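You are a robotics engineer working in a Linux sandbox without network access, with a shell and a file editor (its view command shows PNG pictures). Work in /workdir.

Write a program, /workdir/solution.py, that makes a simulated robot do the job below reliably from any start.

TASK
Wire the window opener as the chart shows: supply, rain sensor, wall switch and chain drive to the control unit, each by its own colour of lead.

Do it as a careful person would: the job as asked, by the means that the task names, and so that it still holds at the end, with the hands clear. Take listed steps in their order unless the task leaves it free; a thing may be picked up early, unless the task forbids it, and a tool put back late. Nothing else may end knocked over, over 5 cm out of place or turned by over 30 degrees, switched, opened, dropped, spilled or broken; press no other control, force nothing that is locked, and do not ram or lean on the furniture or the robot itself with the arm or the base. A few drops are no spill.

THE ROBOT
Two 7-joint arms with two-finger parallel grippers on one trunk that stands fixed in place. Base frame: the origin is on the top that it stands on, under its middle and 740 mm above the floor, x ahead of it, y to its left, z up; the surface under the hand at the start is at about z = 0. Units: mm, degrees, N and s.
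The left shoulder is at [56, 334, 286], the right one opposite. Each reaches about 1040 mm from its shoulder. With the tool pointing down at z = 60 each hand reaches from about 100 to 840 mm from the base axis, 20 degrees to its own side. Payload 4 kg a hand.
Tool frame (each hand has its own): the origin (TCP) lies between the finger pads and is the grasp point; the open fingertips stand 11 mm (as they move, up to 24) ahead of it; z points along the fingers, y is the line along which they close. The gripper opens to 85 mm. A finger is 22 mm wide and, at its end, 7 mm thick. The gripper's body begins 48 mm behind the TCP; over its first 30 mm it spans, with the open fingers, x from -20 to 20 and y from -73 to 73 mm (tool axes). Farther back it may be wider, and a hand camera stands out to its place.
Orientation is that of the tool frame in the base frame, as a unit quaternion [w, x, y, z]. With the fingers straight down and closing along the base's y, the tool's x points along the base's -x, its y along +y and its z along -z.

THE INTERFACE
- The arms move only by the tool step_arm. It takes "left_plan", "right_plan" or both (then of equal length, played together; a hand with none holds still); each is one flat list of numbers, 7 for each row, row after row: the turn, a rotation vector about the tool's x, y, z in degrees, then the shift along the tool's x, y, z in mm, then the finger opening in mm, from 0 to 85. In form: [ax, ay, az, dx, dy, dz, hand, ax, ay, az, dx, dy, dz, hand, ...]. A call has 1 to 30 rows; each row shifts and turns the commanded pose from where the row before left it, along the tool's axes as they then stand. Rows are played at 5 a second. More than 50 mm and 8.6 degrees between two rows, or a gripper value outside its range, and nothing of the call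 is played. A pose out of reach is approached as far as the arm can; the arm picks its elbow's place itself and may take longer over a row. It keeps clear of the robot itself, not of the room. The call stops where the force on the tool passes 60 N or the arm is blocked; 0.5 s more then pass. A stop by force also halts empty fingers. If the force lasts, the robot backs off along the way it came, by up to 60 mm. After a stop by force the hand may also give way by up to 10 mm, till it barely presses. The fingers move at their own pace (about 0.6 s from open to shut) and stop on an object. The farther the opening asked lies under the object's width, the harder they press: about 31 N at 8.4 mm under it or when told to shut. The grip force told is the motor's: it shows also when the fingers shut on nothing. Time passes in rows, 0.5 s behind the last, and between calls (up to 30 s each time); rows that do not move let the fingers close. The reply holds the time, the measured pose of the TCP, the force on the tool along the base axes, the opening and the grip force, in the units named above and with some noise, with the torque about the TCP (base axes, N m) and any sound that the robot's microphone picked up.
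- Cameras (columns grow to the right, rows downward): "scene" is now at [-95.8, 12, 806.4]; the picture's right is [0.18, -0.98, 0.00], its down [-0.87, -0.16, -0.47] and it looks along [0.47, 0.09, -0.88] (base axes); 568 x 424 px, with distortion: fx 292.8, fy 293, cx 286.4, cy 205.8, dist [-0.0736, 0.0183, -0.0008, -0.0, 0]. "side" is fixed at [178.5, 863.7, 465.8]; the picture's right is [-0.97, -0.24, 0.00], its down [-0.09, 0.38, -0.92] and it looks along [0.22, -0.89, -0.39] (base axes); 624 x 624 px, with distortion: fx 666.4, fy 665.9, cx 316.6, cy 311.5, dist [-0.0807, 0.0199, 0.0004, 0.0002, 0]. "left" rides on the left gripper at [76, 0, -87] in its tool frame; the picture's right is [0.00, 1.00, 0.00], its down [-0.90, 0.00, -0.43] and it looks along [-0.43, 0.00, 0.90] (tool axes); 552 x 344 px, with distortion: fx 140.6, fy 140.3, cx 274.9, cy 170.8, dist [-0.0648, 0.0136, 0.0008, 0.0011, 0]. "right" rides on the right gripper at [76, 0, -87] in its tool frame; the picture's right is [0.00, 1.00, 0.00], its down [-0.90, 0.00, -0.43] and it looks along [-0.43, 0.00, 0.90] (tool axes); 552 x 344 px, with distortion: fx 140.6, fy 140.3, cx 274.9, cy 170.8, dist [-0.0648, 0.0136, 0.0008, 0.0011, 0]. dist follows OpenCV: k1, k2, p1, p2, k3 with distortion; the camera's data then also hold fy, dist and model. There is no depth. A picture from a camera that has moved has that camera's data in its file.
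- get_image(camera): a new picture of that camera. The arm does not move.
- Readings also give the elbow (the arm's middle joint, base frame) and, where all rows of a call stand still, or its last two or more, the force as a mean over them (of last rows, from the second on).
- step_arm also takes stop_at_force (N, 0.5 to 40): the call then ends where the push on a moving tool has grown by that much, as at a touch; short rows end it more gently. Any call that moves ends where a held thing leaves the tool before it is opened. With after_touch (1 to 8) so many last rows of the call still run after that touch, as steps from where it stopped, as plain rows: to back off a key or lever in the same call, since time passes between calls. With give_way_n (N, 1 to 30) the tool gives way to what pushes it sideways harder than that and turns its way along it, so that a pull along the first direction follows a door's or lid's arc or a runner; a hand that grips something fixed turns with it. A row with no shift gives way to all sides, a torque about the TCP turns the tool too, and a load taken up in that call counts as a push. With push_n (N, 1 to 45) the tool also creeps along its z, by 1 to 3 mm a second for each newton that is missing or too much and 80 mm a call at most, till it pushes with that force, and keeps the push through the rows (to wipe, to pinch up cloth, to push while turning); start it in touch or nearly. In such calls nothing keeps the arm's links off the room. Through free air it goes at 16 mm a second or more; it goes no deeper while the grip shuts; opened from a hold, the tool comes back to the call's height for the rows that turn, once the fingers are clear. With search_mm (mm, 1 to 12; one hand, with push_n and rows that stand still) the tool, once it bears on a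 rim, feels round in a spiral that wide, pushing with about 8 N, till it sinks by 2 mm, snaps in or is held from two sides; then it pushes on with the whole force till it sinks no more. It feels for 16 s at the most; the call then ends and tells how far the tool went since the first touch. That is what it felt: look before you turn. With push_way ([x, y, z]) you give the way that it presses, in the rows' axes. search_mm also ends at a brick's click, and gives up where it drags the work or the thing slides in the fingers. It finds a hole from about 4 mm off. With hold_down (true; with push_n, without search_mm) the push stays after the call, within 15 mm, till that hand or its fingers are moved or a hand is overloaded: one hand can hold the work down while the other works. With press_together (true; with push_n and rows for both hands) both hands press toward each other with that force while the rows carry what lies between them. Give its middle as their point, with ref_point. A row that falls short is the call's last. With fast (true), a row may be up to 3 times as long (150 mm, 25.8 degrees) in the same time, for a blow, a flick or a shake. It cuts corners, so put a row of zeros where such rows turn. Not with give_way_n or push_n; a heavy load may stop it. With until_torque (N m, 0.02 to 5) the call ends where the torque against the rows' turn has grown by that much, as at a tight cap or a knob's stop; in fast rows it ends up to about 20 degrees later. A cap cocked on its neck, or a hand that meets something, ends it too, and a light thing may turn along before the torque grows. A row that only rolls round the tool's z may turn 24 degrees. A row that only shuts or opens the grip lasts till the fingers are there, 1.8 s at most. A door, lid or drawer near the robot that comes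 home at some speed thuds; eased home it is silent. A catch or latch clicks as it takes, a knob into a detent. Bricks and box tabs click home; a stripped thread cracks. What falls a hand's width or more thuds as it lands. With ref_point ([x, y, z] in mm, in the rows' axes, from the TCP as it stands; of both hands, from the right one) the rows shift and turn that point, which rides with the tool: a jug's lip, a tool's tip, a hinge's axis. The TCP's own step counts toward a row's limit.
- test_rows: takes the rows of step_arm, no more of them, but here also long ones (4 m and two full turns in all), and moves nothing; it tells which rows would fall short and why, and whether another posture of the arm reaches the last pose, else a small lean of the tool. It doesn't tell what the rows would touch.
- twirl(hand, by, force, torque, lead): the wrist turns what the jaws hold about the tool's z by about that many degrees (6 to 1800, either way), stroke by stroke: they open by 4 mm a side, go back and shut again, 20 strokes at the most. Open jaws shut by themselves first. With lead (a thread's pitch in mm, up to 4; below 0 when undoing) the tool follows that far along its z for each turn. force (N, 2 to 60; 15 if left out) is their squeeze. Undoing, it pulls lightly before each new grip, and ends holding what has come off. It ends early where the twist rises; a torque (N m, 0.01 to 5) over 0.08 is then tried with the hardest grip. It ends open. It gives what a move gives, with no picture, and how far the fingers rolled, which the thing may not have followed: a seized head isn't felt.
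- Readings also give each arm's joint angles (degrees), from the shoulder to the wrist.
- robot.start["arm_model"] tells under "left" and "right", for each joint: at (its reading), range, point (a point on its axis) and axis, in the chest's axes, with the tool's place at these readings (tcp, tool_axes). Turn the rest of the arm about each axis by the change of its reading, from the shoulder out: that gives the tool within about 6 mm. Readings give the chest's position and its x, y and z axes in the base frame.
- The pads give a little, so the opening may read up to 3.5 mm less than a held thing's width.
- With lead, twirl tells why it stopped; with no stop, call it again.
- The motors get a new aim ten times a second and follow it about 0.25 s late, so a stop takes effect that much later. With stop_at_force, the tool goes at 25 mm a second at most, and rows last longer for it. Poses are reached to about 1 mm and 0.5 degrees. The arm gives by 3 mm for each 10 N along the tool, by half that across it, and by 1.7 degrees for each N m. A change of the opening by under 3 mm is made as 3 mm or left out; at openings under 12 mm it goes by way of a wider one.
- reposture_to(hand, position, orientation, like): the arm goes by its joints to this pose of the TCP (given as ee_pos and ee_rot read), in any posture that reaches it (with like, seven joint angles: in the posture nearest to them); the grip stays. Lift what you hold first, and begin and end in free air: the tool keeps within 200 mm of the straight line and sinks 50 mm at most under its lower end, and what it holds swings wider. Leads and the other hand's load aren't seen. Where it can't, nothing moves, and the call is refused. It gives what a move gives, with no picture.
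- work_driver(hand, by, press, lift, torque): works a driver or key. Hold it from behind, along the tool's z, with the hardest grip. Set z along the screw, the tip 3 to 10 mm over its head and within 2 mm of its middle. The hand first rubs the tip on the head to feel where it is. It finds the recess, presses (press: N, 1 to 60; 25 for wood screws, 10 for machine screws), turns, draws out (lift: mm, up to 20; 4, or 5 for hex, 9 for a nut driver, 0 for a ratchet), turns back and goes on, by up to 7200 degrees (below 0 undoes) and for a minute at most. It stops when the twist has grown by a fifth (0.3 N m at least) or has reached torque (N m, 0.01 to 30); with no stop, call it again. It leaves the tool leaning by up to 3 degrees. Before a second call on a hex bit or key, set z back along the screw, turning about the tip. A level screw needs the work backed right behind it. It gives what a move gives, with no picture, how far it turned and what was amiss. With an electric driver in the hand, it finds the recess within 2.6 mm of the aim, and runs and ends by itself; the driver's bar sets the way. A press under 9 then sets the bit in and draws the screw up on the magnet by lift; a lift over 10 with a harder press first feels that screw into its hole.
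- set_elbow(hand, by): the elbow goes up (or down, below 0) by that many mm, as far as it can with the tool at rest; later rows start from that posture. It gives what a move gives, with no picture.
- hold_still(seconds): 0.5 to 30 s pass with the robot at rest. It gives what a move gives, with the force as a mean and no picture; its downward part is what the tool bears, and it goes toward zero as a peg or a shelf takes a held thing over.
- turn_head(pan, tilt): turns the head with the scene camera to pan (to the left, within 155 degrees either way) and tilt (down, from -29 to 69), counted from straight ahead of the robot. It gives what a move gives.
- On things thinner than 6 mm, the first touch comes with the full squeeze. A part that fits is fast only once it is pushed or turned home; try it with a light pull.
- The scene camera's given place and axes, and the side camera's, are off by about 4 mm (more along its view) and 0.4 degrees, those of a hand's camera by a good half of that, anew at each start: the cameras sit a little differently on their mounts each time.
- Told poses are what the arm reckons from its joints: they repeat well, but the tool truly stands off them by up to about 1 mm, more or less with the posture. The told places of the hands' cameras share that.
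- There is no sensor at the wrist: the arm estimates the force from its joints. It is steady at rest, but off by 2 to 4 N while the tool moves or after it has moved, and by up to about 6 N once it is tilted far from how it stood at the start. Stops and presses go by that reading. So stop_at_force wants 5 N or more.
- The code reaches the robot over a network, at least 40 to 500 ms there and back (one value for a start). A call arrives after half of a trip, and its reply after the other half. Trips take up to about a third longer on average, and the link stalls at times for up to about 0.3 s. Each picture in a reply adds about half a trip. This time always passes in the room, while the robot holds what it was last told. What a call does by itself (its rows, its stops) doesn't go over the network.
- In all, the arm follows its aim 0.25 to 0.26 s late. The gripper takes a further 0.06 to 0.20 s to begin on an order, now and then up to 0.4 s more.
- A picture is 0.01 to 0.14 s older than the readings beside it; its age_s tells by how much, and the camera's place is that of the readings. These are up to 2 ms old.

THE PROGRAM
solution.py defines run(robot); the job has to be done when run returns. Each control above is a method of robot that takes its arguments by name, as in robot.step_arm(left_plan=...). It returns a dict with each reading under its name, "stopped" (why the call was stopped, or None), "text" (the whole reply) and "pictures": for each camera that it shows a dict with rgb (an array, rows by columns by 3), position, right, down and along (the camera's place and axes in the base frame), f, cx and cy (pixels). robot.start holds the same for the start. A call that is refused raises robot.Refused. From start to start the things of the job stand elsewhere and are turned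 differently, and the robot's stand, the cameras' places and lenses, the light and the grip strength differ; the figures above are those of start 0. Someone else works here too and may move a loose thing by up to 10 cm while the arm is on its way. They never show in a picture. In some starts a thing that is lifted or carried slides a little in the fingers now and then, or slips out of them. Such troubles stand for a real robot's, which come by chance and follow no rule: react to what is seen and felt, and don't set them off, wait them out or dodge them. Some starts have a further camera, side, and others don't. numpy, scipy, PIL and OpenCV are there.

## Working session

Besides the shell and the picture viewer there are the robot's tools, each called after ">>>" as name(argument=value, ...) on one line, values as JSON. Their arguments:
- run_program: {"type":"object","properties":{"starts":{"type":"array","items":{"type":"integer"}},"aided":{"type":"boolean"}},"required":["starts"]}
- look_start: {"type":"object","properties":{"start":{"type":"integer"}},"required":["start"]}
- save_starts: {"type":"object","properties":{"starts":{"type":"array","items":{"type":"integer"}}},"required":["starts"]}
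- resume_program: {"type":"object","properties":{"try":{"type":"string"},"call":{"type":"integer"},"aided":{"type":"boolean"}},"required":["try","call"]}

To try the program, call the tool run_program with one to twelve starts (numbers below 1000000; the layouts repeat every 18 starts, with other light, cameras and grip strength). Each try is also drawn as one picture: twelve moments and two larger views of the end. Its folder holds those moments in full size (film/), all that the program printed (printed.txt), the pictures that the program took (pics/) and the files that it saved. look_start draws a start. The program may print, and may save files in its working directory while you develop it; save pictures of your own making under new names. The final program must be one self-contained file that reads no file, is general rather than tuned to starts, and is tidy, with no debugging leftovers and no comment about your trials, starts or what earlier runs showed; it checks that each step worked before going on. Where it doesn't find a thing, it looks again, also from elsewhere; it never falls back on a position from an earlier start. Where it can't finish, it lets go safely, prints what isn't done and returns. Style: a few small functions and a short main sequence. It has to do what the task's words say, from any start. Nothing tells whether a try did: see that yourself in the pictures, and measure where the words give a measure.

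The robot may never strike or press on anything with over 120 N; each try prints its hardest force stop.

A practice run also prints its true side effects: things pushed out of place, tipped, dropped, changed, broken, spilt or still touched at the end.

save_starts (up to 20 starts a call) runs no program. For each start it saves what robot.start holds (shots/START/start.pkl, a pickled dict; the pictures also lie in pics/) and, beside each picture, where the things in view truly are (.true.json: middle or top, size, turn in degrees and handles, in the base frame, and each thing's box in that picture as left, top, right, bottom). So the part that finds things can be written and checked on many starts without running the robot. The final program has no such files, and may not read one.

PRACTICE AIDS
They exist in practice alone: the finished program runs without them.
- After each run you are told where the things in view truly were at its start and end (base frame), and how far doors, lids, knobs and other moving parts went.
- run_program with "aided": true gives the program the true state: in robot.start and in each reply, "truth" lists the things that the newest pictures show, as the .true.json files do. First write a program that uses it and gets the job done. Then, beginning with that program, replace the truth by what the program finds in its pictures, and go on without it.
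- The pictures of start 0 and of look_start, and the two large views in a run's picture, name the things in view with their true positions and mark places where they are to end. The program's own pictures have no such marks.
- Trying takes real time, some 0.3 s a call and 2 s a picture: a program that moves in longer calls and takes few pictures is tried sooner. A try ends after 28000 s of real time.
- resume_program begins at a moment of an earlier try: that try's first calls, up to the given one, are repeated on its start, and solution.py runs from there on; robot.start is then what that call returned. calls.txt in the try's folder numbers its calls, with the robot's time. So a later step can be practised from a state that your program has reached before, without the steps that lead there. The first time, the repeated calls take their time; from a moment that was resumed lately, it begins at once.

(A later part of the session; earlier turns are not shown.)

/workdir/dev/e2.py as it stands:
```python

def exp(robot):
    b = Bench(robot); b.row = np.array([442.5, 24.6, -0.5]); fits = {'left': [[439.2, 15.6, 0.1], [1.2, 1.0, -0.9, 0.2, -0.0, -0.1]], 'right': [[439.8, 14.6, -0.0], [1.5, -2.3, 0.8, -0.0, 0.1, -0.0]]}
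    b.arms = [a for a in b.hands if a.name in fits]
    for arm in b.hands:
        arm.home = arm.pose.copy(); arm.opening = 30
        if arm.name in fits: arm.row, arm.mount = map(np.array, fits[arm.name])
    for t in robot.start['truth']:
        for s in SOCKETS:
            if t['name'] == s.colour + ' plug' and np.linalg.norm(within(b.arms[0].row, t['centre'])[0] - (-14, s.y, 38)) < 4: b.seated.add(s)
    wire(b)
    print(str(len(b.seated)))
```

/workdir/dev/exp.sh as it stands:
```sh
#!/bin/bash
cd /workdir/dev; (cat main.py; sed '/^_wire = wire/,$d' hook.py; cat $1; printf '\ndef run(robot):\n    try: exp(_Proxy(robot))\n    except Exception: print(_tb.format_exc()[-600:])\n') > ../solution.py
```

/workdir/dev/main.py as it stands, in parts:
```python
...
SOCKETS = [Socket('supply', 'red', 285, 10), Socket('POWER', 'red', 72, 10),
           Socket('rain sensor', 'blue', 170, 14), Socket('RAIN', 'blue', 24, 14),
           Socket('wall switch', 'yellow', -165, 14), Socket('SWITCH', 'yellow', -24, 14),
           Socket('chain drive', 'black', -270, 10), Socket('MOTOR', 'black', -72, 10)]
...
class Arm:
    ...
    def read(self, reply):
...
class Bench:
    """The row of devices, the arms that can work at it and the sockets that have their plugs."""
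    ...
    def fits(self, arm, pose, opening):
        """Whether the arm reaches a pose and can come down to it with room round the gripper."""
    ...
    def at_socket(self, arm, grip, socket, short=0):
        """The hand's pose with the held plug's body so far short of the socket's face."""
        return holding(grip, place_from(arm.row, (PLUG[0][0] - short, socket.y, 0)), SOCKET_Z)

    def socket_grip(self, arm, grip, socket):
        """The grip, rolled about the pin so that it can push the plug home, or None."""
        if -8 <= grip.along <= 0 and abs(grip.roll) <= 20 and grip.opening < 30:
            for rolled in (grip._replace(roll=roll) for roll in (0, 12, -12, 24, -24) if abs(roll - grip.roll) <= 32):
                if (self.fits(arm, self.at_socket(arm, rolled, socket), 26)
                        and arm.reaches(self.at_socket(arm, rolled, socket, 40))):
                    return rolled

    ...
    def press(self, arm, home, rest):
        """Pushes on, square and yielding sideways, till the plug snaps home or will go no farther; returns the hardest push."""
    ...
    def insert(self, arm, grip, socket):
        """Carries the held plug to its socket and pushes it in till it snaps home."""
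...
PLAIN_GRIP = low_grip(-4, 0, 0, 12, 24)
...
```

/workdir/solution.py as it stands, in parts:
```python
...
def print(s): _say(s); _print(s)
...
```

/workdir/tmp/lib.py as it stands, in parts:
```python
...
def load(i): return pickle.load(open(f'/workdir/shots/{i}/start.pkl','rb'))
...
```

```bash
cd /workdir/dev; sed -n 620,920p main.py
```

```text
        things = self.sight.things() - .5 * self.sight.seen[socket.colour] * (socket.colour != 'black')
        crowding = score(self.sight, [(things, grid(range(-28, 29, 4), range(-28, 29, 4), [0]), 1)], spots)
        others = [plug.place[:2] for plugs in self.plugs.values() for plug in plugs if apart(plug.place, origin[:2]) > 12]
        crossing = [12 * intrusion(spot, others, 52) + 4 * sum(intrusion(point, others, 28) for point in tail)
                    for spot, tail in zip(spots, placed(spots, grid(range(-100, -39, 20), [0], [0])))]
        backward = np.maximum(-within(near, spots)[:, 0], 0)
        costs = (np.linalg.norm((spots - near) * (1, 1, .7), axis=1) + backward + 1500 * crowding + crossing
                 + np.maximum(spots[:, 0] + 90, 0))
        for spot, roll in product(spots[np.argsort(costs)], (0, grip.roll)):
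            pose = self.on_table(arm, grip._replace(roll=roll), spot)
            if self.fits(arm, pose, 40) and any(self.fits(other, self.on_table(other, PLAIN_GRIP, spot), 36)
                                                and self.socket_grip(other, PLAIN_GRIP, socket) for other in self.arms):
                return pose
        return self.on_table(arm, grip, (min(near[0], -110), near[1], near[2]))

    def scan(self, colour):
        """Looks for plugs all over the table with the hands' cameras."""
        sight = Overhead()
        for arm in self.arms:
            for pose in (arm.hovering(x, y, 170) for x, y in product((-130, -290), range(-300, 301, 150))):
                if self.fits(arm, pose, arm.opening):
                    self.note(sight, arm.look_from(pose), arm.row)
            arm.park()
        return sight.plugs(colour)

    def inspect(self, arm, grip, place, colour):
        """Looks at a plug from above and, till it shows plainly, from the sides; returns it and its clutter."""
        yaw = place[2] + grip.flip
        above = arm.hovering(*placed((*place[:2], yaw), (-35, 0, TRAVEL_Z))[0], yaw, np.clip(grip.tilt, -12, 12))
        sight, things, plugs = Overhead(), None, []
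        for pose in (above, *(arm.hovering(place[0] - 70, place[1] + side, 150) for side in (125, -125))):
            if self.fits(arm, pose, arm.opening):
                self.note(sight, arm.look_from(pose), arm.row)
                things = sight.things() if things is None else things
                plugs = [plug for plug in sight.plugs(colour, place, (60, 60)) if apart(plug.place, place[:2]) < 32]
                if plugs and plugs[0].match > PLAIN_MATCH:
                    break
        if not plugs:
            self.phantoms.append(place[:2])
            raise Setback('the plug is not where it was seen')
        return plugs[0], sight.clutter(things, plugs[0].place, list(self.snags))

    def straddle(self, arm, grip, place, entry):
        """Brings the open fingers down at the entry and from there along a lying plug to the grip."""
        pose = self.on_table(arm, grip._replace(along=entry), place)
        arm.opening = grip.opening
        arm.settle(at_height(pose, TRAVEL_Z - 15))
        arm.settle(at_height(pose, pose[2] + 40), 15)
        if not arm.move(pose, 2, stop_at_force=8):
            arm.shift((0, 0, 1.5))
        if arm.pose[2] - pose[2] > 6:
            raise Setback('the fingers came down on something')
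        if entry != grip.along:
            arm.move(at_height(self.on_table(arm, grip, place), arm.pose[2]), 3, stop_at_force=10)

    def pick(self, arm, grip, place, clutter, flatten):
        """Takes a lying plug, if asked pressed flat on the table, and lifts it; returns the grip as it turned out.

        A plug that has a cable across its nose is drawn back from under it first.
        """
        entry = next(at for _, at in entries(grip.along, grip.opening, clutter) if at == grip.along
                     or not grip.flip % 180 and self.fits(arm, self.on_table(arm, grip._replace(along=at), place), grip.opening))
        covered = entry <= grip.along <= 0 and max(clutter(14, 21), clutter(grip.along, 21) * (entry < grip.along)) > 7
        self.snags += list(placed(place, grid([entry, grip.along], [0], [0]))[:, :2])
        self.phantoms.clear()
        self.straddle(arm, grip, place, entry)
        if flatten:
            arm.shift((0, 0, 8))
            arm.fingers(13)
            arm.shift((0, 0, -21), 1.5, stop_at_force=26)
        arm.fingers(0)
        drawn = self.on_table(arm, grip._replace(along=grip.along - 35), place)
        grip = grip._replace(depth=(LYING_Z - arm.pose[2]) / axes(arm.pose)[2, 2])
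        if covered and self.fits(arm, drawn, 20):
            arm.move(at_height(drawn, arm.pose[2] + 6), 5, stop_at_force=10)
        if arm.gap < 1.5 or not arm.shift((0, 0, 55), 8, stop_at_force=12) or arm.gap < 1.5:
            raise Setback('the plug did not come up with the hand')
        del self.snags[-2:]
        return grip._replace(flip=180 * (abs(grip.flip) > 90))

    def tug(self, arm, place, colour):
        """Draws a plug that the fingers can't get at into the open by its cable."""
        self.snags = [snag for snag in self.snags if apart(place, snag) > 45]
        for spot, flip in product(self.sight.cable(colour, place), (0, 180)):
            grip = low_grip(0, flip, 0, 0, 34)
            start, end = (self.on_table(arm, grip._replace(along=along), spot) for along in (0, -70))
            if not snagged(spot, 0, self.snags) and self.fits(arm, start, grip.opening) and self.fits(arm, end, grip.opening):
                self.snags.append(spot[:2])
                self.straddle(arm, grip, spot, 0)
                arm.fingers(0)
                return arm.move(at_height(end, end[2] + 8), 5, stop_at_force=7)
        raise Setback('the hand cannot get at the plug or its cable')

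    def lay(self, arm, pose):
        if arm.move(at_height(pose, pose[2] + 40), 12, stop_at_force=12):
            arm.move(pose, 3, stop_at_force=8)
        else:
            arm.move(at_height(arm.pose, pose[2]), 3, stop_at_force=8)
        arm.fingers(38 if self.fits(arm, arm.pose, 38) else 24)

    def press(self, arm, home, rest):
        """Pushes on, square and yielding sideways, till the plug snaps home or will go no farther; returns the hardest push."""
        ahead, hardest = arm.way((1, 0, 0)), 0
        for _ in range(14):
            load = (rest - arm.force) @ ahead
            hardest = max(hardest, load)
            if load > (10 if arm.snapped else 46) or arm.gap < 1.5 or (arm.pose - home)[:3] @ ahead > 4:
                break
            sideways = np.clip(.35 * (arm.force - rest + load * ahead), -2, 2)
            if not arm.move(np.r_[arm.pose[:3] + 4 * ahead + sideways, home[3:]], 1):
                return hardest
        arm.shift(-GIVE * max(load, 0) * ahead, 3)
        return hardest

    def press_from_behind(self, arm, grip, socket):
        """Takes a plug that sticks in its socket behind its shoulder and presses it home; returns the push."""
        grip = grip._replace(along=-25)
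        for short in (8, 14, 20):
            arm.fingers(22)
            arm.settle(self.at_socket(arm, grip, socket, short), 5, stop_at_force=10)
            arm.fingers(0)
            if not arm.holds_plug():
                break
        return self.press(arm, self.at_socket(arm, grip, socket), arm.force)

    def insert(self, arm, grip, socket):
        """Carries the held plug to its socket and pushes it in till it snaps home."""
        ready, home = self.at_socket(arm, grip, socket, socket.pin + 5), self.at_socket(arm, grip, socket)
        before = self.at_socket(arm, grip, socket, socket.pin + 25)
        if not (arm.move(at_height(before, before[2] + 25), 12, stop_at_force=15) and arm.move(before, 10) and arm.holds_plug()):
            raise Setback('the plug slipped or its lead caught')
        ahead, rest = arm.way((1, 0, 0)), arm.force
        arm.settle(ready, 10, stop_at_force=10)
        arm.shift((socket.pin + 8) * ahead, 1, stop_at_force=12)
        if not arm.snapped and (home - arm.pose)[:3] @ ahead > socket.pin / 2 + 3:
            arm.play([[0] * 6 + [0]] * 5, push_n=14, search_mm=6, push_way=(ahead @ axes(arm.pose)).tolist())
        if arm.snapped or arm.sank or (home - arm.pose)[:3] @ ahead < socket.pin - 1:
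            self.press(arm, home, rest)
            if not arm.snapped and (home - arm.pose)[:3] @ ahead < socket.pin - 6:
                self.press_from_behind(arm, grip, socket)
        if not arm.snapped:
            arm.shift(-(socket.pin + 20) * ahead, 3)
            if not arm.holds_plug():
                self.doubted.add(socket)
            raise Setback('the plug did not snap in')

    def release(self, arm):
        """Lets go of a seated plug and backs away along its cable."""
        arm.fingers(24)
        arm.shift(arm.way((-36, 0, 0)), 6, stop_at_force=10)

    def handle(self, way, seen, socket):
        """Takes a plug to its socket or, if that can't be done from where it lies, to a better spot."""
        arm = way.arm
        (place, match), clutter = self.inspect(arm, way.grip, seen, socket.colour)
        way = self.plan([arm], place, socket, clutter)
        if not way or sum(apart(place, self.snags) < 45) > 5:
            return self.tug(arm, place, socket.colour)
        grip = self.pick(arm, way.grip, place, clutter, flatten=way.onward and (match < PLAIN_MATCH or socket in self.refused))
        if not (way.onward and arm.holds_plug()):
            self.moved[socket] += 1
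            return self.lay(arm, self.free_spot(arm, grip, seen, place, socket))
        grip, arm.snapped = grip._replace(roll=way.onward.roll), False
        try:
            self.insert(arm, grip, socket)
        except Setback:
            if not arm.snapped:
                self.refused.add(socket)
                if arm.gap > 1.5:
                    self.lay(arm, self.free_spot(arm, grip, seen, np.array([-110, socket.y, 0]), socket))
                raise
        self.seated.add(socket)
        self.release(arm)

    def choose(self, sockets):
        """The next plug of a lead, its socket and the way to take it.

        The plug nearer the row goes first, and to the socket farther from its mate, so that the mate isn't dragged under it.
        """
        def real(plugs):
            return [plug for plug in plugs if not any(apart(plug.place, self.phantoms) < 15)][:len(sockets)]

        plugs, options = real(self.plugs[sockets[0].colour]) or real(self.scan(sockets[0].colour)), []
        if not plugs:
            self.phantoms.clear()
            raise NoPlug('no loose plug was found')
        for (place, match), mate in zip(plugs, plugs[::-1]):
            socket = max(sockets, key=lambda socket: abs(socket.y - mate.place[1]))
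            handiest = min(self.arms, key=lambda arm: abs(arm.reach(arm.hovering(*place[:2], TRAVEL_Z))[0] - 450))
            way = self.plan(self.arms, place, socket) or Way(handiest, PLAIN_GRIP._replace(flip=-place[2]), None)
            rank = sum(apart(place, self.snags) < 30) // 4, match < .8, not way.onward, -place[0]
            options.append((rank, way, place, socket))
        return min(options, key=lambda option: option[0])[1:]

    def advance(self, sockets):
        """One step with a lead, after which the hand is clear."""
        way, place, socket = self.choose(sockets)
        try:
            self.handle(way, place, socket)
        finally:
            way.arm.park()

    def recheck(self, socket):
        """Presses on whatever stands in a socket, which counts as open if nothing there bears the push."""
        self.seated.discard(socket)
        for arm in self.arms:
            if grip := self.socket_grip(arm, PLAIN_GRIP, socket):
                arm.snapped = False
                arm.move(at_height(self.at_socket(arm, grip, socket, 29), TRAVEL_Z))
                with suppress(Setback):
                    if self.press_from_behind(arm, grip, socket) > 30 or arm.snapped:
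                        self.seated.add(socket)
                    self.release(arm)
                return arm.park()

    def open_sockets(self):
        """Takes stock. A plug is pressed anew if it may be in part way, and all are if one was heard to pop out.

        A socket is also open again if it looks empty and a plug too many lies about.
        """
        for arm in self.arms:
            if arm.popped:
                self.doubted, arm.popped = self.doubted | self.seated, False
        while self.doubted:
            self.recheck(self.doubted.pop())
        view, self.sight = self.look(), Overhead()
        self.note(self.sight, view, self.row)
        self.plugs = {colour: self.sight.plugs(colour) for colour in self.sight.seen}
        for socket in list(self.seated):
            count = sum(plug.match > .8 for plug in self.plugs[socket.colour]) + sum(s.colour == socket.colour for s in self.seated)
            if count > 2 and looks_empty(view, self.row, socket):
                self.seated.remove(socket)
        return [socket for socket in SOCKETS if socket not in self.seated]


PLAIN_GRIP = low_grip(-4, 0, 0, 12, 24)


def wire(bench):
    """Takes the leads in their order; one that keeps failing is put off till the others are done."""
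    tries = Counter()
    while todo := [socket for socket in bench.open_sockets() if tries[socket.colour] < 24]:
        colour = min(todo, key=lambda socket: tries[socket.colour] // 12).colour
        sockets = [socket for socket in todo if socket.colour == colour]
        tries[colour] += 1
        try:
            bench.advance(sockets)
        except NoPlug as setback:
            print(f'{colour} lead: {setback}')
            tries[colour] += 5
            bench.doubted.update(sockets)
        except Setback as setback:
            print(f'{colour} lead: {setback}')


def run(robot):
    bench = Bench(robot)
    try:
        bench.locate_row()
        bench.clear_view()
        bench.measure_row()
        wire(bench)
    except (Halt, robot.Refused) as trouble:
        print(f'stopped: {trouble}')
    for socket in SOCKETS:
        if socket not in bench.seated:
            print(f'not done: the {socket.colour} lead is not plugged into {socket.name}')
```

```bash
cd /workdir; ls; ls runs 2>/dev/null | tail -5; cat dev/hook.py; cat dev/build.sh; cat dev/mkres.py
```

```text
dev
pics
runs
shots
solution.py
start0
tmp
024_start108
024_start109
024_start110
024_start111
025_start103


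# ======== practice-only logging
import traceback as _tb
np.set_printoptions(precision=1, suppress=True, linewidth=220)
_st = {'n': 0, 'truth': [], 'bench': None}
_print = print
def _say(s):
    with open('log.txt', 'a') as f: f.write(s + '\n')
def print(s): _say(s); _print(s)
def _fmt(v):
    if isinstance(v, Arm): return v.name
    if isinstance(v, Socket): return v.name
    if isinstance(v, Plug): return '%s q%.2f' % v
    if isinstance(v, Grip): return 'G(%g,%g,r%g,t%g,o%g,d%.1f)' % v
    if isinstance(v, (tuple, list)): return '(' + ','.join(_fmt(x) for x in v) + ')'
    if isinstance(v, dict): return '{' + ','.join(k + ':' + _fmt(x) for k, x in v.items()) + '}'
    if isinstance(v, np.ndarray): return str(v) if v.size < 10 else '.'
    if isinstance(v, (int, float, str, np.number, np.bool_)) or v is None: return str(v)
    return '.'
def _trace(owner, name):
    f = getattr(owner, name) if owner else globals()[name]
    def g(*a, **k):
        out = f(*a, **k)
        if name == 'inspect': _say('# clutter ' + ' '.join(f'{al}:{out[1](al, 24):.0f}/{out[1](al, 21):.0f}' for al in (16, 8, 0, -4, -8, -16, -26, -38, -50)))
        if name == 'straddle': _say('# entry %s' % a[4])
        _say(' '.join(f'# {name} {_fmt(a[1:] if owner else a)} -> {_fmt(out)}'.split()).replace('[ ', '['))
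        return out
    setattr(owner, name, g) if owner else globals().__setitem__(name, g)
for _n in ('plan', 'free_spot', 'inspect', 'pick', 'open_sockets', 'insert', 'scan', 'press', 'straddle', 'recheck', 'tug', 'press_from_behind'):
    if hasattr(Bench, _n): _trace(Bench, _n)
_trace(Overhead, 'plugs')
for _n in ('find_row', 'fit_sockets'):
    if _n in globals(): _trace(None, _n)
class _Proxy:
    def __init__(s, r): s._r = r; s.start = r.start; s.Refused = r.Refused
    def __getattr__(s, name):
        f = getattr(s._r, name)
        def g(**k):
            if _st['n'] > 620: raise SystemError('practice cap')
            r = f(**k); _st['n'] += 1
            h = k.get('hand') or next((x[:-5] for x in k if x.endswith('_plan')), None)
            line = f"  {_st['n']} t{r.get('t', 0):.0f} {name[:5]}"
            if h:
                w, x, y, z = r[h + '_ee_rot']
                e = Rotation.from_matrix(Rotation.from_quat((x, y, z, w)).as_matrix() * (1, -1, -1)).as_euler('ZXY', degrees=True) * (1, 1, -1)
                line += f" {h[0]} n{len(k.get(h + '_plan', [])) // 7} {np.r_[r[h + '_ee_pos'], e]} F{np.array(r[h + '_ft_force']).round().astype(int)} g{r[h + '_finger_gap']}"
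                if name != 'step_arm' or r[h + '_ee_pos'][2] > 400: line += f" j{np.array(r[h + '_joint angles']).round().astype(int)}"
                P = [t['centre'] for t in r.get('truth', []) if 'plug' in t['name']]
                if P and r[h + '_finger_gap'] < 22:
                    L = (np.array(P) - r[h + '_ee_pos']) @ Rotation.from_quat((x, y, z, w)).as_matrix()
                    line += ' in' + str(L[np.linalg.norm(L - (0, 0, 20), axis=1).argmin()])
                line += ' ' + ','.join(f'{a}' for a in k if not a.endswith('_plan') and a not in ('hand', 'position', 'orientation', 'like'))
                ex = [l for l in r['text'].split('\n') if not l.startswith(('left_', 'right_', 'chest', 'head', 't:', 'left joints', 'right joints'))]
                if ex: line += ' ' + ' / '.join(l.split('; the commanded')[0].replace('the force on the tool changed by as much as was asked', 'force').replace(' hand)', ')') for l in ex)
            else:
                line += ' ' + str(k.get('camera', ''))
                if 'truth' in r and k.get('camera') == 'scene': line += ' ' + ' '.join(t['name'][:3] + str([round(c) for c in t['centre']]) for t in r['truth'] if 'plug' in t['name'])
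            _say(' '.join(line.split()).replace('[ ', '['))
            return r
        return g
_wire = wire
def wire(b):
    for t in b.robot.start.get('truth', []) if b.robot.start['t'] > 5 else []:
        for s in SOCKETS:
            if t['name'] == s.colour + ' plug' and np.linalg.norm(within(b.arms[0].row, t['centre'])[0] - (-14, s.y, 38)) < 5: b.seated.add(s)
    _wire(b)
_run = run
def run(robot):
    try: _run(_Proxy(robot))
    except Exception: print(_tb.format_exc()[-600:])
#!/bin/bash
cd /workdir/dev; cat main.py hook.py > ../solution.py; python3 -c "
import sys; sys.path.insert(0,'/workdir'); import solution"
"""mkres.py run: writes an experiment that goes on with that run's survey results (resume at a scene picture, aided)"""
import sys,re,os
L=open('/workdir/runs/'+sys.argv[1]+'/log.txt').read().split('\n')
fits={}; hand=None
for l in L:
    m=re.match(r'\d+ t0 get_i (left|right)',l)
    if m: hand=m.group(1)
    if l.startswith('# fit_s'): fits[hand]=[[float(x) for x in g.split()] for g in re.findall(r'\[([^\]]*)\]',l.split('->')[1])]
row=[[float(x) for x in re.findall(r'\[([^\]]*)\]',l)[-1].split()] for l in L if l.startswith('# find_row') and '[' in l][-1]
open('e2.py','w').write(f'''
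def exp(robot):
    b = Bench(robot); b.row = np.array({row}); fits = {fits}
    b.arms = [a for a in b.hands if a.name in fits]
    for arm in b.hands:
        arm.home = arm.pose.copy(); arm.opening = 30
        if arm.name in fits: arm.row, arm.mount = map(np.array, fits[arm.name])
    for t in robot.start['truth']:
        for s in SOCKETS:
            if t['name'] == s.colour + ' plug' and np.linalg.norm(within(b.arms[0].row, t['centre'])[0] - (-14, s.y, 38)) < 4: b.seated.add(s)
    wire(b)
    print(str(len(b.seated)))
''')
os.system('./exp.sh e2.py')
```

```bash
cd /workdir; d=$(ls -d */025_start103 2>/dev/null | head -1); echo $d; ls $d; cat $d/printed.txt | head -30; grep -n "" $d/log.txt | cut -c1-230 | sed -n 1,140p
```

```text
runs/025_start103
calls.txt
film
film.png
log.txt
pics
printed.txt
solution.py
yellow lead: the plug did not snap in
black lead: the plug did not snap in
8
1:1 t0 get_i scene red[425, 87, 38] red[424, 300, 38] blu[427, 185, 38] blu[427, 39, 38] yel[245, -11, 8] yel[427, -9, 38] bla[231, -147, 8] bla[279, -146, 8]
2:# plugs (red) -> ()
3:# plugs (blue) -> ()
4:# plugs (yellow) -> ([-195. -29.6 123.8] q1.07)
5:# plugs (black) -> ([-208. -164.1 92.5] q1.05,[-161.1 -161.9 95. ] q0.96)
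6:# open_sockets () -> (wall switch,chain drive,MOTOR)
7:# plan ((left,right),[-195. -29.6 123.8],wall switch) -> (right,G(-4,0,r0,t12,o24,d19.7),G(-4,0,r0,t12,o24,d19.7))
8:2 t416 step_ r n21 [260.4 -44.6 135.8 123.9 0.1 11.9] F[2 1 2] g30.1
9:3 t417 step_ r n1 [260.6 -45.1 136.2 123.7 0. 12. ] F[2 1 2] g30.1
10:4 t0 get_i right
11:# plugs (black) -> ()
12:# plugs (yellow,[-195. -29.6 123.8],(60,60)) -> ([-194. -27.5 123.8] q1.28)
13:# clutter 16:0/0 8:0/0 0:0/0 -4:0/0 -8:0/0 -16:0/0 -26:0/0 -38:0/0 -50:0/0
14:# inspect (right,G(-4,0,r0,t12,o24,d19.7),[-195. -29.6 123.8],yellow) -> ([-194. -27.5 123.8] q1.28,.)
15:# plan ((right),[-194. -27.5 123.8],wall switch,.) -> (right,G(-4,0,r0,t12,o24,d19.7),G(-4,0,r0,t12,o24,d19.7))
16:5 t419 step_ r n1 [249.7 -19.3 119.9 124.3 -0. 12. ] F[1 -1 3] g23.9
17:6 t420 step_ r n1 [250. -19.6 120.2 124.2 -0. 12. ] F[2 -1 3] g23.9
18:7 t421 step_ r n4 [250. -19.1 66.4 123.7 0. 12. ] F[-1 0 2] g23.9
19:8 t422 step_ r n1 [250.4 -19.3 66.4 123.7 0. 12. ] F[-1 0 2] g23.9
20:9 t426 step_ r n20 [250.2 -19.6 27.7 123.7 0. 12. ] F[0 0 2] g23.9 stop_at_force
21:# entry -4
22:# straddle (right,G(-4,0,r0,t12,o24,d19.7),[-194. -27.5 123.8],-4) -> None
23:10 t428 step_ r n2 [250.2 -19.6 27.7 123.7 0. 12. ] F[0 0 2] g14.9 in[5.7 0.5 21.4]
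24:11 t430 step_ r n7 [250.7 -19.9 82.7 123.6 0.4 12.3] F[1 -1 3] g14.9 in[5.1 -0.2 22.3] stop_at_force
25:# pick (right,G(-4,0,r0,t12,o24,d19.7),[-194. -27.5 123.8],.) -> G(-4,0,r0,t12,o24,d20.6)
26:12 t438 step_ r n18 [377.8 -149.9 84.4 0.1 -0. 12.4] F[2 0 0] g15.2 in[6.3 0.1 23.3] stop_at_force
27:13 t440 step_ r n3 [379. -150.7 57.8 0.1 -0.1 11.9] F[0 -2 3] g15.2 in[5.5 0.3 22.4]
28:14 t441 step_ r n2 [398.9 -150.8 58.2 -0.3 0.1 11.9] F[2 0 2] g15.2 in[5.5 0.2 22.8] stop_at_force
29:15 t442 step_ r n1 [398.8 -150.8 58.1 -0.3 0.1 11.9] F[2 0 2] g15.2 in[5.6 0.2 22.8]
30:16 t446 step_ r n23 [407.6 -150.1 57.4 -0.1 0.2 11.4] F[1 1 3] g14.9 in[6. -0. 23.] stop_at_force stopped in row 16 (right): force
31:17 t447 step_ r n5 [407.8 -149.8 57. -0.3 0.2 12.1] F[-4 2 1] g14.9 in[5.6 0.2 22.7]
32:18 t449 step_ r n5 [409.9 -150. 57.4 0.2 -0.3 11.7] F[-9 0 7] g14.9 in[5.5 -0.1 23. ]
33:19 t450 step_ r n5 [410. -150. 57.4 0.2 -0.3 11.6] F[-14 0 6] g14.9 in[5.5 -0.1 23. ]
34:20 t452 step_ r n5 [410.8 -149.8 57.4 -0.1 -0.1 11.3] F[-18 1 6] g14.9 in[6. 0.1 22. ]
35:21 t454 step_ r n5 [411.4 -149.8 57.6 -0.2 -0.1 11.5] F[-23 -1 7] g14.9 in[6.3 0.1 22.3]
36:22 t455 step_ r n5 [411.4 -149.9 57.6 -0.1 -0.1 11.5] F[-23 -1 6] g14.9 in[6.3 0. 22.3]
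37:23 t457 step_ r n5 [412.2 -150. 57.7 0.1 -0.1 11.3] F[-23 0 5] g14.9 in[5.6 -0. 22.2]
38:24 t459 step_ r n5 [412.5 -149.9 57.8 0.1 -0.4 11.1] F[-22 -1 4] g14.9 in[6.3 -0. 22.4]
39:25 t460 step_ r n5 [412.5 -150. 57.8 0.2 -0. 11.4] F[-21 0 5] g14.9 in[6.2 0. 22.5]
40:26 t462 step_ r n5 [412.6 -149.9 57.9 -0.2 0.1 11.1] F[0 2 2] g14.9 in[6.2 0.1 22.5] stops so far: 1 / stopped in row 5 (right): the arm was blocked
41:# press (right,[417.5 -150.4 58.2 0. 0. 12. ],[0.2 -1.6 2.9]) -> 23.2
42:27 t464 step_ r n2 [412.6 -149.9 57.9 -0.2 0.1 11.1] F[1 1 1] g21.7 in[5.2 0.1 22.3] stops so far: 1
43:28 t465 step_ r n5 [388.3 -149.8 58.1 0.3 0.3 12.2] F[1 0 1] g21.7 in[28.5 0.5 27.7] stop_at_force stops so far: 1
44:29 t466 step_ r n1 [388.7 -149.9 58. 0.2 0.3 12.2] F[1 0 1] g21.7 in[28.1 0.3 27.5] stops so far: 1
45:30 t468 step_ r n2 [388.3 -149.9 60.8 0.3 0.3 12.3] F[-2 0 8] g0.0 in[27.9 0.4 30.4] stops so far: 1
46:31 t468 step_ r n1 [388.3 -149.9 60.8 0.3 0.3 12.3] F[-2 0 8] g0.0 in[27.9 0.4 30.4] stops so far: 1
47:# press (right,[396.5 -150.4 58.2 0. 0. 12. ],[-2. -0.4 7.9]) -> 0
48:# press_from_behind (right,G(-4,0,r0,t12,o24,d20.6),wall switch) -> 0
49:32 t470 step_ r n12 [370.8 -150.5 57.6 0.3 0.3 12.2] F[3 1 2] g0.0 in[44.7 -0.2 30.7] stops so far: 1 / stopped in row 7 (right): the held thing left the tool
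50:33 t472 step_ r n2 [370.6 -150.4 57.6 0.3 0.3 12.2] F[3 1 2] g23.9 stops so far: 1
51:34 t480 step_ r n25 [370.1 -151.4 249.5 0.3 0.3 12.2] F[3 2 2] g23.9 stop_at_force stops so far: 1
52:35 t482 step_ r n10 [411.3 -476.6 429.8 -22.3 0.1 0.1] F[0 3 0] g30.1 j[29 16 74 75 -16 100 19] stops so far: 1
53:36 t486 repos r n0 [411.2 -477.1 429.9 -22.5 0.2 0.2] F[0 1 1] g30.1 j[-20 9 3 74 -1 97 1] stops so far: 1
54:yellow lead: the plug did not snap in
55:37 t491 step_ l n18 [388.2 -150.1 135.1 0.2 0.3 12.1] F[0 0 1] g30.1 stops so far: 1
56:38 t492 step_ l n2 [387.6 -149.4 135. 0.1 0.2 12.1] F[0 0 0] g21.7 in[12.2 1. 102.8] stops so far: 1
57:39 t496 step_ l n16 [388.1 -149.8 56.3 0.1 -0.2 12.1] F[1 0 1] g21.7 in[28.1 0.2 25.7] stop_at_force stops so far: 1
58:40 t497 step_ l n1 [388.1 -149.9 56.6 0.1 -0.2 12.1] F[1 0 1] g21.7 in[28.1 0.1 26. ] stops so far: 1
59:41 t498 step_ l n2 [387.6 -150.3 56.6 -0. -0.3 11.9] F[-1 -1 1] g8.4 in[28.6 -0.4 26.1] stops so far: 1
60:42 t500 step_ l n5 [387.9 -150.4 56.6 0. 0.3 11.6] F[-6 1 2] g8.4 in[28.5 -0.3 25.9] stops so far: 1
61:43 t501 step_ l n5 [388. -150.4 55.9 0. 0.2 11.8] F[-12 0 3] g8.4 in[28.4 -0.3 25.3] stops so far: 1
62:44 t503 step_ l n5 [388.6 -150.5 56.1 -0. -0.1 11.5] F[-15 0 2] g8.4 in[28.9 -0.5 25.4] stops so far: 1
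63:45 t504 step_ l n5 [389.1 -150.7 56.2 -0.1 -0.1 11.6] F[-20 1 3] g8.4 in[28.4 -0.8 25.4] stops so far: 1
64:46 t506 step_ l n5 [393.4 -150. 57.4 0.1 0.2 12.2] F[-20 1 3] g8.4 in[28.8 0.2 26. ] heard: snap / stops so far: 1
65:47 t507 step_ l n4 [393.1 -149.7 57.3 0.3 -0.3 13. ] F[-6 -2 0] g8.4 in[28.7 0.4 26.4] stops so far: 1
66:# press (left,[396.4 -149.5 57.3 0.1 0. 12. ],[-0.6 -1.1 0.9]) -> 19.59578135942228
67:# press_from_behind (left,G(-4,0,r0,t12,o24,d19.7),wall switch) -> 19.59578135942228
68:48 t509 step_ l n2 [393.1 -149.7 57.3 0.2 -0.3 12.9] F[0 0 0] g23.9 stops so far: 1
69:49 t511 step_ l n7 [362.5 -147.9 58.1 0.8 -0.3 13.4] F[2 0 0] g23.9 stop_at_force stops so far: 1
70:50 t520 step_ l n24 [362.9 -147.3 250.7 0.9 -0.2 13.4] F[-1 0 0] g23.9 stop_at_force stops so far: 1
71:51 t524 step_ l n17 [410.7 477. 429.7 21.9 -0.3 0.2] F[1 -1 0] g30.1 j[0 9 29 75 -5 97 6] stops so far: 1
72:# recheck (wall switch) -> None
73:52 t0 get_i scene red[425, 87, 38] red[424, 300, 38] blu[427, 185, 38] blu[427, 39, 38] yel[427, -150, 38] yel[427, -9, 38] bla[231, -147, 8] bla[279, -145, 8]
74:# plugs (red) -> ()
75:# plugs (blue) -> ()
76:# plugs (yellow) -> ()
77:# plugs (black) -> ([-207.6 -164.2 91.9] q1.02,[-158.2 -164.2 84.4] q0.80)
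78:# open_sockets () -> (chain drive,MOTOR)
79:# plan ((left,right),[-207.6 -164.2 91.9],chain drive) -> (left,G(-4,180,r0,t-12,o24,d19.7),G(-4,180,r0,t-12,o24,d19.7))
80:# plan ((left,right),[-158.2 -164.2 84.4],chain drive) -> (right,G(-8,0,r0,t0,o24,d17.5),G(-8,0,r0,t0,o24,d17.5))
81:53 t528 step_ r n16 [276. -184.7 133.9 84.7 0.1 -0.3] F[1 1 1] g30.1 stops so far: 1
82:54 t529 step_ r n1 [276.5 -184.9 134.7 84.6 -0. -0.2] F[1 1 1] g30.1 stops so far: 1
83:55 t0 get_i right
84:# plugs (black) -> ([-160. -159. 90.] q1.32,[-209.1 -160.8 92.5] q1.30)
85:# plugs (black,[-158.2 -164.2 84.4],(60,60)) -> ([-160. -159. 90.] q1.32,[-209.1 -160.8 92.5] q1.30)
86:# clutter 16:17/17 8:17/16 0:18/16 -4:18/16 -8:19/17 -16:20/19 -26:19/19 -38:16/16 -50:0/0
87:# inspect (right,G(-8,0,r0,t0,o24,d17.5),[-158.2 -164.2 84.4],black) -> ([-160. -159. 90.] q1.32,.)
88:# plan ((right),[-160. -159. 90.],chain drive,.) -> (right,G(-8,0,r0,t0,o24,d17.5),G(-8,0,r0,t0,o24,d17.5))
89:56 t531 step_ r n2 [279.4 -131.9 119.2 90.1 0. -0.3] F[2 0 1] g23.9 stops so far: 1
90:57 t532 step_ r n1 [279.4 -132.5 119.2 90.1 0. -0.2] F[2 0 1] g23.9 stops so far: 1
91:58 t533 step_ r n4 [280. -132.3 64.9 90. 0.3 0.3] F[2 -2 2] g23.9 stops so far: 1
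92:59 t534 step_ r n1 [280. -132.3 65.6 90.2 0.2 0.2] F[2 -2 1] g23.9 stops so far: 1
93:60 t539 step_ r n21 [280.6 -132.5 27.4 90. -0.3 -0.2] F[1 0 7] g23.9 stop_at_force stops so far: 1
94:61 t541 step_ r n7 [280.3 -150.5 27.6 89.7 0.2 0.2] F[2 3 4] g23.9 stop_at_force stops so far: 1
95:# entry 12
96:# straddle (right,G(-8,0,r0,t0,o24,d17.5),[-160. -159. 90.],12) -> None
97:62 t542 step_ r n2 [278.1 -151.7 27.8 89.6 0.5 0.2] F[0 1 6] g15.2 in[-6.4 0.1 19.8] stops so far: 1
98:63 t545 step_ r n7 [279.2 -152.3 81.1 89.5 0.2 0.2] F[1 1 1] g15.2 in[-6.8 -0.1 19.1] stop_at_force stops so far: 1
99:# pick (right,G(-8,0,r0,t0,o24,d17.5),[-160. -159. 90.],.) -> G(-8,0,r0,t0,o24,d20.3)
100:64 t551 step_ r n13 [382.9 -255.2 83.1 0.1 0.1 -0.1] F[2 1 1] g15.2 in[-6.9 -0.2 19.1] stop_at_force stops so far: 1
101:65 t553 step_ r n3 [383. -254.7 59. 0.2 0.1 -0.1] F[2 0 1] g15.2 in[-6. 0.3 20. ] stops so far: 1
102:66 t554 step_ r n2 [402.5 -255.8 58.1 -0.3 -0.3 0.3] F[0 2 1] g15.2 in[-6.6 0.1 20.1] stop_at_force stops so far: 1
103:67 t555 step_ r n1 [402.5 -255.7 58.3 -0.3 -0.3 0.5] F[0 2 1] g15.2 in[-6.7 0.2 19.2] stops so far: 1
104:68 t559 step_ r n19 [419.9 -255.8 58. -0.3 -0.3 0.5] F[0 1 0] g15.2 in[-6.1 0.1 19. ] stop_at_force stops so far: 1
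105:69 t561 step_ r n5 [422.7 -255.1 57.6 0.2 0.1 -0.2] F[-3 1 2] g15.2 in[-6.6 -0.1 19.6] stops so far: 1
106:70 t562 step_ r n1 [422.2 -255.1 57.6 0.2 0.1 0. ] F[0 1 2] g15.2 in[-6.2 -0.1 19.6] stops so far: 1
107:# press (right,[417.8 -255.4 58.3 0. 0. 0. ],[2. 0.3 1. ]) -> 5.1
108:71 t563 step_ r n2 [421.8 -255.4 57.7 0.2 0.1 0. ] F[-1 1 2] g22.0 stops so far: 1
109:72 t565 step_ r n6 [392.6 -255.5 58.7 0.2 0.1 0. ] F[1 2 2] g22.0 stop_at_force stops so far: 1
110:73 t566 step_ r n1 [392.7 -255.6 58.6 0.2 0.1 0. ] F[1 2 2] g22.0 stops so far: 1
111:74 t567 step_ r n2 [392.7 -255.7 58.6 -0.3 0.1 -0. ] F[1 2 2] g0.0 in[15.2 -17.7 47.6] stops so far: 1
112:75 t568 step_ r n1 [392.7 -255.6 58.6 -0.3 0.1 -0. ] F[1 2 2] g0.0 in[15.2 -17.6 47.6] stops so far: 1
113:# press (right,[400.8 -255.4 58.3 0. 0. 0. ],[1.3 1.5 1.5]) -> 0
114:# press_from_behind (right,G(-8,0,r0,t0,o24,d20.3),chain drive) -> 0
115:76 t571 step_ r n11 [362.9 -255.5 58.7 -0.3 0.1 -0. ] F[1 1 0] g0.0 in[45. -17.7 47.7] stops so far: 1
116:77 t572 step_ r n2 [363.1 -255.5 58.7 -0.3 0.1 -0. ] F[1 1 0] g23.9 stops so far: 1
117:78 t580 step_ r n24 [363.6 -255.6 250.9 -0.3 0.1 0.1] F[2 2 0] g23.9 stop_at_force stops so far: 1
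118:79 t582 step_ r n8 [413.3 -475.8 430. -21.8 -0. -0.2] F[3 0 0] g30.1 j[-7 10 20 74 -3 97 4] stops so far: 1
119:black lead: the plug did not snap in
120:80 t587 step_ l n20 [389.4 -255. 134.3 0.2 0.4 12.2] F[0 -1 1] g30.1 stops so far: 1
121:81 t588 step_ l n2 [389.8 -254.6 134.4 0.2 -0.1 12.2] F[0 0 1] g22.0 stops so far: 1
122:82 t592 step_ l n16 [387.5 -254.1 57.2 0. 0.5 12.2] F[1 -1 2] g22.0 stop_at_force stops so far: 1
123:83 t593 step_ l n1 [387.5 -254. 57.2 0.2 0.4 12.2] F[1 -1 2] g22.0 stops so far: 1
124:84 t594 step_ l n1 [388.8 -255.1 57.5 0.2 -0.1 11.7] F[0 0 1] g22.0 stop_at_force stops so far: 1
125:85 t595 step_ l n1 [389. -254.9 57.3 0.2 -0.1 11.7] F[0 0 2] g22.0 stops so far: 1
126:86 t596 step_ l n2 [389. -254.9 57.4 -0.4 -0.1 11.7] F[1 -1 1] g0.0 in[9.1 -17.1 49.2] stops so far: 1
127:87 t597 step_ l n1 [389. -254.9 57.3 -0.4 -0.1 11.7] F[1 -1 1] g0.0 in[9.1 -17.1 49.1] stops so far: 1
128:# press (left,[396.6 -254.5 57.3 0.1 0. 12. ],[0.7 -0.6 0.8]) -> 0
129:# press_from_behind (left,G(-4,0,r0,t12,o24,d19.7),chain drive) -> 0
130:88 t598 step_ l n2 [389. -254.9 57.2 -0.4 -0.1 11.7] F[1 -1 1] g23.9 stops so far: 1
131:89 t600 step_ l n7 [353.7 -254.6 56.8 -0.4 -0.1 11.8] F[1 0 0] g23.9 stop_at_force stops so far: 1
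132:90 t609 step_ l n25 [353.2 -254.1 251.3 -0.4 -0.1 11.7] F[-1 0 0] g23.9 stop_at_force stops so far: 1
133:91 t613 step_ l n19 [404.6 478. 427.2 22.5 -0.5 0.2] F[2 -1 0] g30.1 j[4 9 34 76 -5 96 7] stops so far: 1
134:# recheck (chain drive) -> None
135:92 t0 get_i scene red[425, 87, 38] red[424, 300, 38] blu[427, 185, 38] blu[427, 39, 38] yel[427, -150, 38] yel[427, -9, 38] bla[231, -148, 8] bla[408, -238, 11]
136:# plugs (red) -> ()
137:# plugs (blue) -> ()
138:# plugs (yellow) -> ()
139:# plugs (black) -> ([-208. -164. 87.5] q0.98,[-25.7 -257.9 11.9] q0.81)
140:# open_sockets () -> (chain drive,MOTOR)
```

```bash
cd /workdir/dev; python3 - <<'E'
s=open('main.py').read()
s=s.replace("""        grip = grip._replace(along=-25)
""","""        grip = grip._replace(along=-25, depth=17)
""")
s=s.replace("""            self.press(arm, home, rest)
            if not arm.snapped and (home - arm.pose)[:3] @ ahead < socket.pin - 6:
""","""            if self.press(arm, home, rest) > 15 and not arm.snapped and (home - arm.pose)[:3] @ ahead < socket.pin - 6:
""")
open('main.py','w').write(s)
E
cat > t19.py <<'E'
import sys,pickle,numpy as np
sys.path.insert(0,'.')
from main import *
class R: pass
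r=R(); r.start=pickle.load(open('/workdir/shots/0/start.pkl','rb'))
b=Bench(r)
for a in b.arms: a.row=np.array([440,15,0.])
b.seated=set(SOCKETS)
for s in SOCKETS:
    b.seated=set(SOCKETS)-{s}
    for a in b.arms:
        g=b.socket_grip(a,PLAIN_GRIP,s)
        if g: print(s.name,a.name,g.roll,[b.fits(a,b.at_socket(a,g._replace(along=-25,depth=d),s,-4),22) for d in (20,17,14)])
E
python3 t19.py; cp main.py main_v10.py; ./build.sh; ls -la ../solution.py
```

```text
supply left 12 [True, True, True]
supply right 0 [True, True, True]
POWER left 0 [True, True, True]
POWER right 0 [True, True, True]
rain sensor left 0 [True, True, True]
rain sensor right 0 [True, True, True]
RAIN left 0 [True, True, True]
RAIN right 0 [True, True, True]
wall switch left 0 [True, True, True]
wall switch right 0 [True, True, True]
SWITCH left 0 [True, True, True]
SWITCH right 0 [True, True, True]
chain drive left 0 [True, True, True]
chain drive right 0 [True, True, True]
MOTOR left 0 [True, True, True]
MOTOR right 0 [True, True, True]
-rw-r--r-- 1 agent agent 49092 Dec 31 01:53 ../solution.py
```

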